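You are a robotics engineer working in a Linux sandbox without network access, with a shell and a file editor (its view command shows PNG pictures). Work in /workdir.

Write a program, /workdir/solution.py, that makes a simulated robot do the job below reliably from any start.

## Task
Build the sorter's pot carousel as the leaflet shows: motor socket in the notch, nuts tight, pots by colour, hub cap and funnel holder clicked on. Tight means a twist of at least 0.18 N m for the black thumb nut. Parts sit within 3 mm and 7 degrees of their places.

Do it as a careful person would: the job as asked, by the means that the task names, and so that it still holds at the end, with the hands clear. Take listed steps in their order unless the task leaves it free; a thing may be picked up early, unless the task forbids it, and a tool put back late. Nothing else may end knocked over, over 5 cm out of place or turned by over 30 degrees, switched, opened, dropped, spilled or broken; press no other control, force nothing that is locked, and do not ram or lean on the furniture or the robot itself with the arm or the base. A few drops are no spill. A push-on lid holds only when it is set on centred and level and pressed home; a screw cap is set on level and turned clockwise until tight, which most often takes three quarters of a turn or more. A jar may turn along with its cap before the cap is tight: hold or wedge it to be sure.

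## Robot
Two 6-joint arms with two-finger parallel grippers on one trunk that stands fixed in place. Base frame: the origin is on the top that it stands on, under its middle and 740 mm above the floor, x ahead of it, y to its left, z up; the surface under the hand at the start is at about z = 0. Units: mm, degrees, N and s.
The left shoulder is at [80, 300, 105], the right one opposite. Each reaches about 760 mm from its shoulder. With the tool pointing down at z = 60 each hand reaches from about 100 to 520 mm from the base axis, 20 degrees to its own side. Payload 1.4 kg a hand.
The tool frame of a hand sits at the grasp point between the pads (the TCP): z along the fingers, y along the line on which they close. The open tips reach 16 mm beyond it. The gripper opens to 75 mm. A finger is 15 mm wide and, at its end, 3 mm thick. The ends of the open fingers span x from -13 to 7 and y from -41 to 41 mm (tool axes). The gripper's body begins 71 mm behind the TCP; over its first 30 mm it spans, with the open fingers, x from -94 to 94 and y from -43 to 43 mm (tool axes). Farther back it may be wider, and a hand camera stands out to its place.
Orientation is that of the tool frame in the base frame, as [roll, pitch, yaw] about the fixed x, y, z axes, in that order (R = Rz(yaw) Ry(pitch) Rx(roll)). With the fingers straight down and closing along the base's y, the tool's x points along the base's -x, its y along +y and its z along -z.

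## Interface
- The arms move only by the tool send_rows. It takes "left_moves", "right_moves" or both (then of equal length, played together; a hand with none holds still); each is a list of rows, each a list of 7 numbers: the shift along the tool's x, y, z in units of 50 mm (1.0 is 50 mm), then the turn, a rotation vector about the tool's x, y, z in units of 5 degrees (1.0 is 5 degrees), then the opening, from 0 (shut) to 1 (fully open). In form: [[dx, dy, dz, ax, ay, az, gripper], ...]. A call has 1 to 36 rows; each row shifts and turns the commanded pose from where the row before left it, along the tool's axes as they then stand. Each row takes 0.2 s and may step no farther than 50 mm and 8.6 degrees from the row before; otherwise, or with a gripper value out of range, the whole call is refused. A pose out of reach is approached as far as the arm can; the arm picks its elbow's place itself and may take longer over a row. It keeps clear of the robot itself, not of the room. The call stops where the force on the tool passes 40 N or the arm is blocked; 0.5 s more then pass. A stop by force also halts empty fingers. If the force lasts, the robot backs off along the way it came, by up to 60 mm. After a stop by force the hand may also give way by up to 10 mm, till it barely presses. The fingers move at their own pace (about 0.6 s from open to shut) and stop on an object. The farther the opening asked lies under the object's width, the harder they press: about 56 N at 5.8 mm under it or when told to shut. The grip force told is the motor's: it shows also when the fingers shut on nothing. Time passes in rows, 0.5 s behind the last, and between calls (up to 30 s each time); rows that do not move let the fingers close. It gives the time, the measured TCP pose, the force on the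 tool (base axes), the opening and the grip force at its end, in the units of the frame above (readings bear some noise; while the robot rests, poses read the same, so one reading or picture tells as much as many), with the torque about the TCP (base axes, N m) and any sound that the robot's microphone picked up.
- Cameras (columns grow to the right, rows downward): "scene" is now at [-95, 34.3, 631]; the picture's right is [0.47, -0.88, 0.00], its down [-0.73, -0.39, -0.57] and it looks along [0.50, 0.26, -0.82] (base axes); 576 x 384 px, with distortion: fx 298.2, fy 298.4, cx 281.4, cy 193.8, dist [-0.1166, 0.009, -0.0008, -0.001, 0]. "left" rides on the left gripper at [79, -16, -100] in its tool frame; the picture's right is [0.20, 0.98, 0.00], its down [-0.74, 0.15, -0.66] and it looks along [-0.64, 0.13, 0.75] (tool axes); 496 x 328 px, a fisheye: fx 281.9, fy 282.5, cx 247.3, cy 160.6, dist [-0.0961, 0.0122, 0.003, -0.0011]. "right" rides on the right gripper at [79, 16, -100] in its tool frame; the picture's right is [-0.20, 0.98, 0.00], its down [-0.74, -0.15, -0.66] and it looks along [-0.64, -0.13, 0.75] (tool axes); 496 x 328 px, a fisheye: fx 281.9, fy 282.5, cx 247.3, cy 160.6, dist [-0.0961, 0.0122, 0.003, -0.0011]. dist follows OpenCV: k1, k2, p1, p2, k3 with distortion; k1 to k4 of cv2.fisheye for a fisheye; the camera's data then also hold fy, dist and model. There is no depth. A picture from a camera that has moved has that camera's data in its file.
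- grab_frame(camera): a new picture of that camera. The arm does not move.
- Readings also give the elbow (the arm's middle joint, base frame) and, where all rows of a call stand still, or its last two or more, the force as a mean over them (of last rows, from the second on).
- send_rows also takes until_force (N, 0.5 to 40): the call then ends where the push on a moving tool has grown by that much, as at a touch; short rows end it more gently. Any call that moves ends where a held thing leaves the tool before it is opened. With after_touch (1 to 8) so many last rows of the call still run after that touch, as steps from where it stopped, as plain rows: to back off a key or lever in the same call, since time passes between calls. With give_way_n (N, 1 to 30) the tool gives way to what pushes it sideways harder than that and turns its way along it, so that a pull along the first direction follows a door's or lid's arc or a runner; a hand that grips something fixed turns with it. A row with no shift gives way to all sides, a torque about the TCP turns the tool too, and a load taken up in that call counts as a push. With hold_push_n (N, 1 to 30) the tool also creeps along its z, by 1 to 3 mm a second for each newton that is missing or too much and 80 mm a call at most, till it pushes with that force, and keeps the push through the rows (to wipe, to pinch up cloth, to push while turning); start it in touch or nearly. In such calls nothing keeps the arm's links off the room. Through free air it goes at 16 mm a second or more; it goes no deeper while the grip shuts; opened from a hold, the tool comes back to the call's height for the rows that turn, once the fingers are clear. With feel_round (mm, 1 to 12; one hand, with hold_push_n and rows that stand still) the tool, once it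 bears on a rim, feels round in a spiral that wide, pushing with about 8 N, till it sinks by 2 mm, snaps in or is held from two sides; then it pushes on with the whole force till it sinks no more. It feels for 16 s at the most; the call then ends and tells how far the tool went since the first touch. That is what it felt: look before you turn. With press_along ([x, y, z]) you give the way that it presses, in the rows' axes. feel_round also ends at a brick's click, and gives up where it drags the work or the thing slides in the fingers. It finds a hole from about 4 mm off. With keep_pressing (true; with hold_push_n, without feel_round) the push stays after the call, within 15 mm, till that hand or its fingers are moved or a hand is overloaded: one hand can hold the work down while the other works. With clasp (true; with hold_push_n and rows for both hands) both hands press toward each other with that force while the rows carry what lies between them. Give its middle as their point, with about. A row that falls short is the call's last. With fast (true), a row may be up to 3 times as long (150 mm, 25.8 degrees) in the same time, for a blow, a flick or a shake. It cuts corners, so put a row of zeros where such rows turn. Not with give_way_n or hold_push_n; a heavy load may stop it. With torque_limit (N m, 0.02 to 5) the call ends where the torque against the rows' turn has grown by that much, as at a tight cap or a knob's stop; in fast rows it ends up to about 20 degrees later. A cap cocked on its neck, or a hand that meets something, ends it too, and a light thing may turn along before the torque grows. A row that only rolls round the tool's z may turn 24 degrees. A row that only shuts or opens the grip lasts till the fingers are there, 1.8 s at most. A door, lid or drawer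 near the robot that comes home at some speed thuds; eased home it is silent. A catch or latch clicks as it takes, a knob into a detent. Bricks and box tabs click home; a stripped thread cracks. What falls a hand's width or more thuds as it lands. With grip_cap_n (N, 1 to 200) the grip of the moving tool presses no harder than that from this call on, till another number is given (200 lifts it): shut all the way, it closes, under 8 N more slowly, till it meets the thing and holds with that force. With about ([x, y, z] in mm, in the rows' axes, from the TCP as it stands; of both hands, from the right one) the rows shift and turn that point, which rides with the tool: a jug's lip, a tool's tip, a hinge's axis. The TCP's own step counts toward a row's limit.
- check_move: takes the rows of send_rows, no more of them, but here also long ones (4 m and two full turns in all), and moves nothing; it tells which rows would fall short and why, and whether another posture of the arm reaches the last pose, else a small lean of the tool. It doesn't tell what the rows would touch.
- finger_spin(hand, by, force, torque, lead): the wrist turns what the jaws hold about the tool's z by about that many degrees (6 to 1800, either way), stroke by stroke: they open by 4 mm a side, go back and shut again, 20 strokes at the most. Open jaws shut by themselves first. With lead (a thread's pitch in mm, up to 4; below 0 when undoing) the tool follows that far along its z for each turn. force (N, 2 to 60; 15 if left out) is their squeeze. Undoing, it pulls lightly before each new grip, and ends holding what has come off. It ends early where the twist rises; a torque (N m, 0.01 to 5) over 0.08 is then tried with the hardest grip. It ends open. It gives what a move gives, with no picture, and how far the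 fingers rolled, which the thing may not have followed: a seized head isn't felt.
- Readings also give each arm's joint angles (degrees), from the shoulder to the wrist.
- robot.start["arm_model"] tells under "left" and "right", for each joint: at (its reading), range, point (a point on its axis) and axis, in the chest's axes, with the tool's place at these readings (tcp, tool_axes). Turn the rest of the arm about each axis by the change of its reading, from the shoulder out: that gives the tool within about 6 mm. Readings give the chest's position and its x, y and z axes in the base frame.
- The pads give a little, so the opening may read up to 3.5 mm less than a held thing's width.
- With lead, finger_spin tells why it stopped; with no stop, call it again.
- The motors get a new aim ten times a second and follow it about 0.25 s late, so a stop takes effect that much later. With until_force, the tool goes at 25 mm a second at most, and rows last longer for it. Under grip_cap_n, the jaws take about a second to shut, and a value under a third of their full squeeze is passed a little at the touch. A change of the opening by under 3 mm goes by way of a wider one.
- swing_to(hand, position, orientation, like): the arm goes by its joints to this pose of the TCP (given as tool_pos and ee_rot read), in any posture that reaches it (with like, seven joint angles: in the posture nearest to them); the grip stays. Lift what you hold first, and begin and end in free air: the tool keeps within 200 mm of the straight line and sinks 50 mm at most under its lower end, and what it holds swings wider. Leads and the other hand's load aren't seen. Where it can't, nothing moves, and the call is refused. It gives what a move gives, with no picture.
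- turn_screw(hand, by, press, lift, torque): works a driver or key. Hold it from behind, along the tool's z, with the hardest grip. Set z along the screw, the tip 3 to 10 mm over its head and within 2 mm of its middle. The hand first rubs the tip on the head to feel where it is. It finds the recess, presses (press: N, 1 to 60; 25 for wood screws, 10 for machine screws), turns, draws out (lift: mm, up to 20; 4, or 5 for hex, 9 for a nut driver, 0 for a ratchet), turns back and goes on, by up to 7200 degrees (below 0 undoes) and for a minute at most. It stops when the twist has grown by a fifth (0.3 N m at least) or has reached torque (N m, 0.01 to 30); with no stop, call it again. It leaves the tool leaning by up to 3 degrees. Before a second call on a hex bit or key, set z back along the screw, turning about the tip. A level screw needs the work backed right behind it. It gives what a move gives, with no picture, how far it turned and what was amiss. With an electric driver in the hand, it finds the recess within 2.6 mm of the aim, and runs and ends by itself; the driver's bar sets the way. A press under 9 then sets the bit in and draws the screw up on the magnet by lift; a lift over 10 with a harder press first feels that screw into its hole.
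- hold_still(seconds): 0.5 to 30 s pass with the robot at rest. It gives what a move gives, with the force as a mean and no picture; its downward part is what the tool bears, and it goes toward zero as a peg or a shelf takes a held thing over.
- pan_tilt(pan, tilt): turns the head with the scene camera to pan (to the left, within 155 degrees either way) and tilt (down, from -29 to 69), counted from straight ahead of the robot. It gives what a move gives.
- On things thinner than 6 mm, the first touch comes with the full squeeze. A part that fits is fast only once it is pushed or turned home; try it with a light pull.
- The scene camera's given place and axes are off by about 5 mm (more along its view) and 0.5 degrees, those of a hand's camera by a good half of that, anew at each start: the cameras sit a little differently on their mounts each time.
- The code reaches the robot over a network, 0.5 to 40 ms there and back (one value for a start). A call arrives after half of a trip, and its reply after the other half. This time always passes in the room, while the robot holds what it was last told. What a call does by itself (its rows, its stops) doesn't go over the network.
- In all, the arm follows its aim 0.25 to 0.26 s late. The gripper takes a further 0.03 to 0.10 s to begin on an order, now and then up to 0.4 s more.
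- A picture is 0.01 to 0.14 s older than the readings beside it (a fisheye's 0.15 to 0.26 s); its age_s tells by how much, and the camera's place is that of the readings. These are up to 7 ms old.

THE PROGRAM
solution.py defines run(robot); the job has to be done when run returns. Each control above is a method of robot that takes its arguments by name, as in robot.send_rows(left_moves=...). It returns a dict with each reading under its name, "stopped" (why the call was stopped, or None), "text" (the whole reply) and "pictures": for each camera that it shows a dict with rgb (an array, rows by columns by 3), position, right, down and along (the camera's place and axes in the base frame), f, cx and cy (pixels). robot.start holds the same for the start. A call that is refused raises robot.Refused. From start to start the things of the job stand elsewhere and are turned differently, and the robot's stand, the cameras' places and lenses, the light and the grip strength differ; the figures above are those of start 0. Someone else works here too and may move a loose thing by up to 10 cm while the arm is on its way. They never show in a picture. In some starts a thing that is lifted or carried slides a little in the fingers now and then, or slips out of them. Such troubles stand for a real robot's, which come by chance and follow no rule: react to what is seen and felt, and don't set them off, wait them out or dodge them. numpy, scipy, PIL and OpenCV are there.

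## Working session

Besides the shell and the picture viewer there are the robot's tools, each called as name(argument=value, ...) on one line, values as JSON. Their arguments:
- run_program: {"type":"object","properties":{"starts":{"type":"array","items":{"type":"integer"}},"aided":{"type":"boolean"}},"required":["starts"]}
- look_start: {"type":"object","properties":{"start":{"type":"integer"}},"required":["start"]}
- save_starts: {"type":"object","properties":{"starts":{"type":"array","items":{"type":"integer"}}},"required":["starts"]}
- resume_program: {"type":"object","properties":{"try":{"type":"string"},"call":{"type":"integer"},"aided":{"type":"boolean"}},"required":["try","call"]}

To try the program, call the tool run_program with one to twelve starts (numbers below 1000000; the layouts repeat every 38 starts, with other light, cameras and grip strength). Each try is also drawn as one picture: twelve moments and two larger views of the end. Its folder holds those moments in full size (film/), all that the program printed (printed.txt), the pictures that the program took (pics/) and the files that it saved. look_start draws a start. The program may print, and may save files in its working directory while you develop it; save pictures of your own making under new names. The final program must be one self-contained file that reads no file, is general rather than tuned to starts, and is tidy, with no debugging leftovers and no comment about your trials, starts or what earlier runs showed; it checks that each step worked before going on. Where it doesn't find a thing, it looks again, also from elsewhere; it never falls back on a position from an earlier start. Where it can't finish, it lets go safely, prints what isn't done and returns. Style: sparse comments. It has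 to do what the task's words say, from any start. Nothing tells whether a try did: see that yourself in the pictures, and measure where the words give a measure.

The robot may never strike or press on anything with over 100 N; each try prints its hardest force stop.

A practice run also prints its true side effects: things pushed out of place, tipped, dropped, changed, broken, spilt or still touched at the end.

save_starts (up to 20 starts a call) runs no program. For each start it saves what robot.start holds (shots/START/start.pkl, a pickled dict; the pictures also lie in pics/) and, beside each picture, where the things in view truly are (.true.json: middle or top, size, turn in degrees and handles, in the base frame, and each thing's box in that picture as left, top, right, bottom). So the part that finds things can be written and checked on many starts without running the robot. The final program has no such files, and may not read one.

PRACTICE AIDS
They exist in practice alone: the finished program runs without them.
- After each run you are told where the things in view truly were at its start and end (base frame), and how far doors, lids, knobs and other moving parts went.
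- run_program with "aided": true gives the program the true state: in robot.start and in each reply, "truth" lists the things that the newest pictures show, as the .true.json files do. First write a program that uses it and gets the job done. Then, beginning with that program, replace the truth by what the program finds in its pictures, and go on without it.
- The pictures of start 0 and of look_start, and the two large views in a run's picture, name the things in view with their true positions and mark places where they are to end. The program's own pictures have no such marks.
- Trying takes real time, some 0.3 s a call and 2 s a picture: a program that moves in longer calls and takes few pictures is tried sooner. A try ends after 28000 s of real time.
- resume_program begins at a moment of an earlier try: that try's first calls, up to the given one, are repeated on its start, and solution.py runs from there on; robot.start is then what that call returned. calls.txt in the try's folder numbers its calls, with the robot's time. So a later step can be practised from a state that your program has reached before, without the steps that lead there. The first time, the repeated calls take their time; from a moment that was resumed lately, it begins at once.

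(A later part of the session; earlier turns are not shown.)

```bash
cd /workdir && ls && wc -l prog/*.py dev/*.py tools/*.py
```

```text
dev
go
mk
pics
prog
runs
shots
solution.py
src
start0
tools
view
   161 prog/10_geom.py
   225 prog/20_shapes.py
   219 prog/30_view.py
   201 prog/40_world.py
   293 prog/50_plan.py
   103 prog/60_arm.py
   290 prog/70_job.py
    18 dev/d1.py
    30 dev/e1.py
    10 dev/e2.py
    25 dev/e3.py
     9 dev/e4.py
    60 dev/hooks.py
    12 dev/s1.py
    21 dev/s2.py
    48 dev/s3.py
    55 dev/s4.py
    22 dev/s5.py
    38 dev/s6.py
    57 dev/util.py
    25 tools/chk.py
    60 tools/common.py
    60 tools/dfit.py
    39 tools/dims.py
     5 tools/ed.py
    29 tools/ffit.py
     9 tools/fing.py
    41 tools/kfit.py
     3 tools/lib.py
    43 tools/models.py
    16 tools/mont.py
    10 tools/o1.py
    12 tools/o2.py
    20 tools/o3.py
     8 tools/o4.py
    13 tools/o5.py
    12 tools/o6.py
    23 tools/o7.py
     8 tools/o8.py
     5 tools/o9.py
    20 tools/pnp.py
    26 tools/replay.py
    40 tools/sfm.py
    23 tools/sfm2.py
    18 tools/sfm3.py
    14 tools/showlog.py
     4 tools/surv.py
    29 tools/t_ekf.py
    17 tools/t_k.py
    14 tools/t_lash.py
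    22 tools/t_plan.py
    17 tools/t_why.py
    14 tools/tab.py
    17 tools/ws.py
  2613 total
```

```bash
cd /workdir && cat prog/10_geom.py prog/20_shapes.py
```

```text
"""Builds the pot carousel: finds the parts by their shapes, then sets each one in place under the hand's camera."""
import cv2
import numpy as np
from scipy.spatial.transform import Rotation

# ---------------------------------------------------------------- geometry and kinematics (mm, degrees)

SIDE = {'left': 1.0, 'right': -1.0}
LOW = np.array([-148., -88, 2, -88, 2, -118])
HIGH = np.array([173., 118, 175, 88, 178, 118])
norm = np.linalg.norm


def shift(x=0.0, y=0.0, z=0.0):
    p = np.stack(np.broadcast_arrays(x, y, z), -1)
    T = np.tile(np.eye(4), p.shape[:-1] + (1, 1))
    T[..., :3, 3] = p
    return T


def spin(axis, angle):
    a, i, j = np.radians(angle), (axis + 1) % 3, (axis + 2) % 3
    T = np.tile(np.eye(4), np.shape(a) + (1, 1))
    T[..., i, i] = T[..., j, j] = np.cos(a)
    T[..., j, i], T[..., i, j] = np.sin(a), -np.sin(a)
    return T


def rx(angle):
    return spin(0, angle)


def ry(angle):
    return spin(1, angle)


def rz(angle):
    return spin(2, angle)


def frame(R, p=(0, 0, 0)):
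    T = np.eye(4)
    T[:3, :3], T[:3, 3] = R, p
    return T


def inv(T):
    return np.linalg.inv(T)


def apply(T, P):
    return P @ np.swapaxes(T[..., :3, :3], -1, -2) + (T[..., None, :3, 3] if T.ndim > 2 else T[:3, 3])


def unit(v):
    return v / (norm(v, axis=-1, keepdims=True) + 1e-12)


def wrap(a, period=360.0):
    return (a + period / 2) % period - period / 2


def ramp(v, lo, hi):
    return np.clip((v - lo) / (hi - lo), 0, 1)


def twist(v):
    """The pose of a shift and a rotation vector."""
    return frame(Rotation.from_rotvec(v[3:], degrees=True).as_matrix(), v[:3])


def untwist(T):
    return np.r_[T[:3, 3], Rotation.from_matrix(T[:3, :3]).as_rotvec(degrees=True)]


def adjoint(T):
    A = np.kron(np.eye(2), T[:3, :3])
    A[:3, 3:] = np.radians(np.cross(T[:3, 3], T[:3, :3].T).T)
    return A


def heading(T):
    return np.degrees(np.arctan2(T[..., 1, 0] - T[..., 0, 1], T[..., 0, 0] + T[..., 1, 1]))


def tilt(T):
    return np.degrees(np.arccos(np.clip(T[..., 2, 2], -1, 1)))


LINKS = [shift(60, 0, 64.1), shift(20, 0, 41), shift(0, 0, 264), shift(-60, 0, 245), shift(0, 0, 74.1), shift()]
TCP = shift(44, 0, 166.3)
AXES = [2, 1, 1, 1, 0, 2]


def chain(hand, q):
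    """Frames of the six links and of the tool."""
    s = SIDE[hand]
    angles = (q - (0, 0, 0, 0, 90, 0)) * (-s, 1, 1, 1, -s, -s)
    frames = [shift(0, 300 * s, 0)]
    for j in range(6):
        frames.append(frames[-1] @ LINKS[j] @ spin(AXES[j], angles[..., j]))
    return frames[1:] + [frames[-1] @ TCP]


def fk(hand, q):
    return chain(hand, q)[-1]


def joint_axes(hand, q):
    """Points on the joints' axes, and their directions."""
    s, frames = SIDE[hand], chain(hand, q)[:6]
    directions = np.array([T[:3, k] for T, k in zip(frames, AXES)]) * np.c_[[-s, 1, 1, 1, -s, -s]]
    return np.array([T[:3, 3] for T in frames]), directions


def jacobian(hand, q, point):
    """Shift of a point that rides with the tool, and the tool's turn, for a degree of each joint."""
    at, direction = joint_axes(hand, q)
    return np.c_[np.radians(np.cross(direction, point - at)), direction].T


def ik(hand, T):
    """Joint angles for tool poses; NaN where the arm is too short."""
    s = SIDE[hand]
    w = (T @ inv(TCP))[..., :3, 3] - (60, 300 * s, 105.1)
    azimuth = np.degrees(np.arctan2(w[..., 1], w[..., 0]))
    M = rz(-azimuth) @ T
    pitch = np.arctan2(M[..., 0, 2], M[..., 2, 2])
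    u, v = np.hypot(w[..., 0], w[..., 1]) - 20 - 74.1 * np.sin(pitch), w[..., 2] - 74.1 * np.cos(pitch)
    fore = np.hypot(60, 245)
    c = (u * u + v * v - 264 ** 2 - fore ** 2) / (2 * 264 * fore)
    bend = np.arccos(np.where(np.abs(c) < 0.985, c, np.nan))
    q2 = np.degrees(np.arctan2(u, v) - np.arctan2(fore * np.sin(bend), 264 + fore * c))
    q3 = np.degrees(bend + np.arctan2(60, 245))
    return np.stack([-s * azimuth, q2, q3, wrap(np.degrees(pitch) - q2 - q3),
                     90 + s * np.degrees(np.arcsin(np.clip(M[..., 1, 2], -1, 1))),
                     -s * np.degrees(np.arctan2(M[..., 1, 0], M[..., 1, 1]))], -1)


def slack(q):
    """Degrees left to the nearest joint limit."""
    return np.nan_to_num(np.minimum(q - LOW, HIGH - q).min(-1), nan=-90.0)


def gravity(hand, q, load):
    """The weight's torque on each joint in N m, with a load in kg at the TCP."""
    frames, (at, direction) = chain(hand, q), joint_axes(hand, q)
    masses = [(1, 1.47, (0, 0, 132)), (2, 0.98, (-54, 0, 121)), (3, 0.47, (0, 0, 55)), (4, 0.4, (0, 0, 0)),
              (5, 0.73, (12, 0, 70)), (6, load, (0, 0, 0))]
    torque = np.zeros(6)
    for link, mass, centre in masses:
        lever = apply(frames[link], np.array(centre)) - at
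        torque[:link + 1] += (direction * np.cross(lever, (0, 0, -9.81e-3 * mass))).sum(1)[:link + 1]
    return torque


def camera_mount(hand):
    s = SIDE[hand]
    along = unit(np.array([-0.6438, 0.1297 * s, 0.7541]))
    down = unit(np.cross(along, (0.1996 * s, 0.9799, 0.0019 * s)))
    return frame(np.c_[np.cross(down, along), down, along], (78.7, -15.6 * s, -100.1))


# ---------------------------------------------------------------- shapes: skins to see, solids to keep clear of

PAINTS = ['none', 'teal', 'orange', 'red', 'yellow', 'green', 'blue', 'brass', 'black', 'dark', 'plain']


def ring(r, z, x=0.0, y=0.0, n=32):
    a, r = np.arange(n) * 2 * np.pi / n, r * (1 + 3.3 / n ** 2)
    return np.c_[x + r * np.cos(a), y + r * np.sin(a), np.full(n, float(z))]


def square(hx, hy, z, x=0.0, y=0.0, n=4):
    a = (np.arange(n) + (0.5 if n == 4 else 0)) * 2 * np.pi / n
    m = np.maximum(np.abs(np.cos(a)), np.abs(np.sin(a)))
    return np.c_[x + hx * np.cos(a) / m, y + hy * np.sin(a) / m, np.full(n, float(z))]


def rounded(hx, hy, r, z, n=3):
    a = np.radians(np.linspace(0, 90, n))
    corner = np.c_[hx - r + r * np.cos(a), hy - r + r * np.sin(a), np.full(n, float(z))]
    return np.vstack([corner, corner[::-1] * (-1, 1, 1), corner * (-1, -1, 1), corner[::-1] * (1, -1, 1)])


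def skin(loops, paint):
    """Quads between loops that run from the bottom's middle, up the outside, to the top's middle."""
    L = np.array(loops, float)
    M = np.roll(L, -1, 1)
    quads = np.stack([L[:-1], M[:-1], M[1:], L[1:]], 2)
    paint = [paint] * len(quads) if isinstance(paint, str) else paint
    return quads, np.repeat([[PAINTS.index(p)] for p in paint], L.shape[1], 1)


def lathe(profile, paint, x=0.0, y=0.0, n=32):
    return skin([ring(r, z, x, y, n) for r, z in profile], paint)


def tube(inner, outer, z0, z1, paint, x=0.0, y=0.0, n=32):
    return lathe([(inner, z0), (outer, z0), (outer, z1), (inner, z1), (inner, z0)], paint, x, y, n)


def rod(r, z0, z1, paint, x=0.0, y=0.0, n=24):
    return lathe([(0, z0), (r, z0), (r, z1), (0, z1)], paint, x, y, n)


def block(x0, x1, y0, y1, z0, z1, paint):
    x, y, hx, hy = (x0 + x1) / 2, (y0 + y1) / 2, (x1 - x0) / 2, (y1 - y0) / 2
    return skin([square(k * hx, k * hy, z, x, y) for k, z in ((0, z0), (1, z0), (1, z1), (0, z1))], paint)


def box(x0, x1, y0, y1, z0, z1, corner=0.0):
    return [(x0 + x1) / 2, (y0 + y1) / 2, (z0 + z1) / 2, (x1 - x0) / 2, (y1 - y0) / 2, (z1 - z0) / 2, corner]


def drum(r, z0, z1, x=0.0, y=0.0):
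    return box(x - r, x + r, y - r, y + r, z0, z1, r)


class Shape:
    def __init__(self, skins):
        faces, paints, ends, sides, n = [], [], [], [], 0
        for quads, paint in skins:
            k = n + np.arange(paint.size).reshape(paint.shape)
            n += paint.size
            faces.append(quads.reshape(-1, 4, 3))
            paints.append(paint.ravel())
            ends += [quads[:, :, :2].reshape(-1, 2, 3), quads[:, :, 1:3].reshape(-1, 2, 3)]
            sides += [np.c_[k.ravel(), np.roll(k, 1, 0).ravel()], np.c_[k.ravel(), np.roll(k, -1, 1).ravel()]]
        self.faces, self.paint = np.vstack(faces), np.concatenate(paints)
        self.ends, self.sides = np.vstack(ends), np.vstack(sides)
        self.normal = unit(np.cross(self.faces[:, 2] - self.faces[:, 0], self.faces[:, 3] - self.faces[:, 1]))
        self.level = (self.faces.mean(1) * self.normal).sum(1)
        a, b = self.sides.T
        self.sharp = ((self.normal[a] * self.normal[b]).sum(1) < 0.8) | (self.paint[a] != self.paint[b])
        self.points = np.unique(self.faces.reshape(-1, 3).round(2), axis=0)
        self.middle = (self.points.min(0) + self.points.max(0)) / 2
        self.radius = norm(self.points - self.middle, axis=1).max()

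    def facing(self, eye):
        return self.normal @ eye > self.level

    def cast(self, eye, rays):
        """Distance and face of the first hit along unit rays from the eye."""
        dist, face = np.full(len(rays), np.inf), np.zeros(len(rays), int)
        c = self.middle - eye
        near = np.flatnonzero(c @ c - np.maximum(rays @ c, 0) ** 2 < self.radius ** 2 if norm(c) > self.radius
                              else np.ones(len(rays)))
        if len(near):
            front = np.flatnonzero(self.facing(eye))
            V, d = self.faces[front] - eye, rays[near].astype(np.float32)
            W = np.cross(V, np.roll(V, -1, 1)).astype(np.float32)
            i, j = np.nonzero((d @ W[:, 0].T <= 0) & (d @ W[:, 1].T <= 0) & (d @ W[:, 2].T <= 0) & (d @ W[:, 3].T <= 0))
            N = self.normal[front[j]]
            t = (self.level[front[j]] - N @ eye) / np.minimum((rays[near[i]] * N).sum(1), -1e-9)
            order = np.argsort(-t)
            dist[near[i[order]]], face[near[i[order]]] = t[order], front[j[order]]
        return dist, face


def finger_shape(side):
    rows = [(-72, 3, -85, 3, 27, 27), (-38.1, 6.75, -54.5, 2.75, 18, 16), (-11.15, 6.65, -29.7, 0.98, 6.95, 6),
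            (3.67, 6.73, -16.2, 0.11, 4.3, 3), (15.9, 5.95, -4.74, 0.09, 2.79, 1.5)]
    L = np.array([[(f, i, z), (f, o, z), (b, ob, z), (b, i, z)] for z, f, b, i, o, ob in rows])
    L = np.array([[L[0].mean(0)] * 4, *L, [L[-1].mean(0)] * 4]) * (1, side, 1)
    return Shape([skin(L[:, ::side], 'dark')])


FINGERS = {side: finger_shape(side) for side in (-1, 1)}
PALM = Shape([block(-90, 4, -66, 66, -105, -61, 'dark')])


class Grip:
    """The fingers close across the part's y turned by an azimuth, so far ahead of a point and so deep past it."""

    def __init__(self, point, width, depth, azimuths=range(0, 360, 15), leans=range(-24, 49, 6), ahead=0, cost=0.0):
        self.point, self.width, self.depth, self.ahead = np.array(point, float), width, depth, ahead
        self.azimuths, self.leans, self.cost = list(azimuths), list(leans), cost + (ahead / 25) ** 2

    def pose(self, azimuth, lean):
        return shift(*self.point) @ rz(azimuth) @ shift(self.ahead) @ ry(180.0 - lean) @ shift(-0.5, 0, self.depth - 16)


class Kind:
    """What a part looks like and how it is held; turns is the number of yaws that look alike, 0 if round."""

    def __init__(self, skins, solids, paint=None, grips=(), turns=1, mass=0.02, rough=False):
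        self.shape, self.solids, self.paint = Shape(skins), np.array(solids, float), paint
        self.grips, self.turns, self.mass, self.rough = grips, turns, mass, rough


def base_kind():
    skins = [block(-85, 135, -70, 70, 5, 20.8, 'plain'), block(-32, 32, -63, -49, 20.8, 21, 'plain'),
             block(-25.4, 25.4, 22, 25.4, 20.8, 34.2, 'teal'), block(95.6, 128.4, -19.5, 19.5, 20.8, 25, 'teal'),
             block(103.1, 120.9, -8.9, 8.9, 25, 171, 'plain'), block(106.1, 117.9, -5.9, 5.9, 171, 186.3, 'plain')]
    solids = [box(-85, 135, -70, 70, 0, 21), box(-26, 26, -26, 26, 21, 35), box(95, 129, -20, 20, 21, 25),
              box(103, 121, -9, 9, 21, 171), box(106, 118, -6, 6, 171, 187)]
    for s in (-1, 1):
        skins += [block(*sorted((22 * s, 25.4 * s)), -25.4, 22, 20.8, 34.2, 'teal'),
                  block(*sorted((10.2 * s, 22 * s)), -25.4, -22, 20.8, 34.2, 'teal'),
                  lathe([(0, 20.8), (6, 20.8), (6, 61), (2.8, 61), (2.8, 73.4), (0, 73.4)], 'plain', 50 * s, n=16)]
        solids += [drum(6, 21, 61, 50 * s), drum(3, 61, 74, 50 * s)]
    return Kind(skins, solids, 'teal')


def motor_kind():
    body = [rounded(21, 21, 3.2, z, 2) * (k, k, 1) for k, z in ((0, 0), (1, 0), (1, 9.1), (1, 30.6), (1, 40), (0, 40))]
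    skins = [skin(body, ['plain', 'plain', 'dark', 'plain', 'plain']), rod(10.25, 40.1, 65.9, 'brass'),
             block(-6.9, 6.9, -6.9, 6.9, 65.9, 85.9, 'brass'), rod(3.5, 85.9, 97, 'plain', n=16),
             block(-7.8, 7.8, -27.9, -21, 0, 8.7, 'plain'), block(-14.2, 14.2, -21.2, -21, 11.9, 27.9, 'plain')]
    solids = [box(-21, 21, -21, 21, 0, 40), box(-8, 8, -28, -21, 0, 9), drum(10, 40, 86), drum(3.5, 86, 97)]
    return Kind(skins, solids, 'brass', [Grip((0, 0, 56), 20.5, 9)], mass=0.3)


def plate_kind():
    skins = [skin([ring(r, 0, x, n=24), square(half, 20.9, 0, x, n=24), square(half, 20.9, 6, x, n=24),
                   ring(r, 6, x, n=24), ring(r, 0, x, n=24)], 'teal')
             for x, half, r in ((0, 38, 11.9), (-50, 12, 3.7), (50, 12, 3.7))]
    grips = [Grip((0, 0, 3), 42, depth, (0, 180), ahead=x, cost=cost)
             for depth, cost in ((5.5, 0), (1.8, 0.5), (0.2, 2)) for x in (0, -14, 14, -28, 28)]
    return Kind(skins, [box(-62, 62, -21, 21, 0, 6)], 'teal', grips, 2, 0.035)


def turntable_kind():
    hole = [square(7.1, 7.1, z, n=64) for z in (0, 22)]
    outside = [ring(r, z, n=64) for r, z in ((88.1, 0), (88.1, 4), (17, 4), (17, 22))]
    seats = [(59, 0), (0, 59), (-59, 0), (0, -59)]
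    skins = [skin([hole[0], *outside, hole[1], hole[0]], 'plain')] + [tube(21.6, 24.3, 4, 11.2, 'plain', *p) for p in seats]
    solids = [drum(88, 0, 4), drum(17, 4, 22)] + [drum(24.5, 4, 11, *p) for p in seats]
    return Kind(skins, solids, None, [Grip((0, 0, 15), 34, 7)], 4, 0.12)


def holder_kind():
    socket = skin([square(k, k, z) for k, z in ((6.2, 0), (11, 0), (11, 20), (6.2, 20), (6.2, 0))], 'teal')
    skins = [tube(21.8, 26.8, 0, 6.4, 'teal', -53), block(-29, -11, -8, 8, 0, 6.4, 'teal'), socket]
    solids = [drum(27, 0, 6.5, -53), box(-29, -11, -8, 8, 0, 6.5), box(-11, 11, -11, 11, 0, 20)]
    grips = [Grip((0, 0, 11.5), 22, 7, (0, 180)), Grip((0, 0, 14.5), 22, 5, (90, 270)),
             Grip((-53, 0, 3.2), 53.6, -0.5, [a + b for a in (0, 180) for b in range(-45, 46, 15)], cost=7)]
    return Kind(skins, solids, 'teal', grips)


def funnel_kind():
    profile = [(6, 0), (8, 0), (8, 6), (21, 26), (21, 32), (24, 32), (24, 46), (22, 46), (19, 26), (6, 6), (6, 0)]
    solids = [drum(9, 0, 8), drum(16, 8, 18), drum(21, 18, 32), drum(24, 32, 46)]
    grips = [Grip((0, 0, 39), 48, 7, leans=[*range(-108, -24, 12), *range(-24, 48, 6), *range(48, 120, 12)]),
             Grip((0, 0, 38), 48, 3, leans=[*range(-156, -119, 12), *range(120, 157, 12)])]
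    return Kind([lathe(profile, 'orange')], solids, 'orange', grips, 0)


def pot_kind(colour):
    return Kind([lathe([(0, 0), (19.8, 0), (22.4, 36), (20.2, 36), (0, 16)], colour)], [drum(20.5, 0, 12), drum(22, 12, 36)],
                colour, [Grip((0, 0, 29), 43, 9)], 0)


def nut_kind():
    profile = [(3.6, 0), (9.3, 0), (9.3, 4), (12.6, 4), (12.6, 14), (3.6, 14), (3.6, 0)]
    return Kind([lathe(profile, 'black', n=24)], [drum(9.5, 0, 4), drum(13, 4, 14)], 'black',
                [Grip((0, 0, 9.5), 25.5, 4.5)], 0)


def cap_kind():
    profile = [(0, 0), (8.2, 0), (8.2, 3.3), (11.8, 3.3), (11.8, 16), (0, 16)]
    return Kind([lathe(profile, 'orange')], [drum(8.5, 0, 4), drum(12, 4, 16)], 'orange', [Grip((0, 0, 10), 24, 5.5)], 0)


def tray_kind(turns, skins=(), solids=()):
    loops = [rounded(140 - k, 145 - k, 12 - k, z) for k, z in ((0, 0), (0, 10), (2.5, 10), (2.5, 4))]
    walls = [box(-140, 140, *sorted((141 * s, 145 * s)), 0, 10) for s in (-1, 1)]
    walls += [box(*sorted((136 * s, 140 * s)), -145, 145, 0, 10) for s in (-1, 1)]
    return Kind([skin([loops[0] * (0, 0, 1), *loops, loops[-1] * (0, 0, 1)], 'plain'), *skins],
                [box(-140, 140, -145, 145, 0, 4), *walls, *solids], turns=turns, rough=True)


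COLOURS = {'blue': 270, 'green': 180, 'yellow': 90, 'red': 0}
KINDS = {
    'base': base_kind(), 'motor': motor_kind(), 'plate': plate_kind(), 'turntable': turntable_kind(),
    'holder': holder_kind(), 'funnel': funnel_kind(), 'first nut': nut_kind(), 'second nut': nut_kind(),
    'cap': cap_kind(),
    **{f'{colour} pot': pot_kind(colour) for colour in COLOURS},
    'grey tray': tray_kind(2),
    'white tray': tray_kind(1, [tube(21, 24, 4, 40, 'plain', 88, -88)],
                            [drum(25, 4, 40, 88, -88), box(-38, 22, -4, 4, 4, 12), box(-38, 22, 66, 74, 4, 12)]),
    'basket': Kind([skin([rounded(170 * k, 130 * k, 25 * k, z) for k, z in ((0, 0), (0.93, 0), (1, 80), (0, 80))], 'plain')],
                   [box(-170, 170, -130, 130, 0, 80, 20), box(-140, 140, -100, 100, 80, 125, 40)], turns=2, rough=True),
    'leaflet': Kind([block(0, 2, -210, 210, 0, 297, 'plain')], [box(0, 40, -210, 210, 0, 297)], rough=True),
}
```

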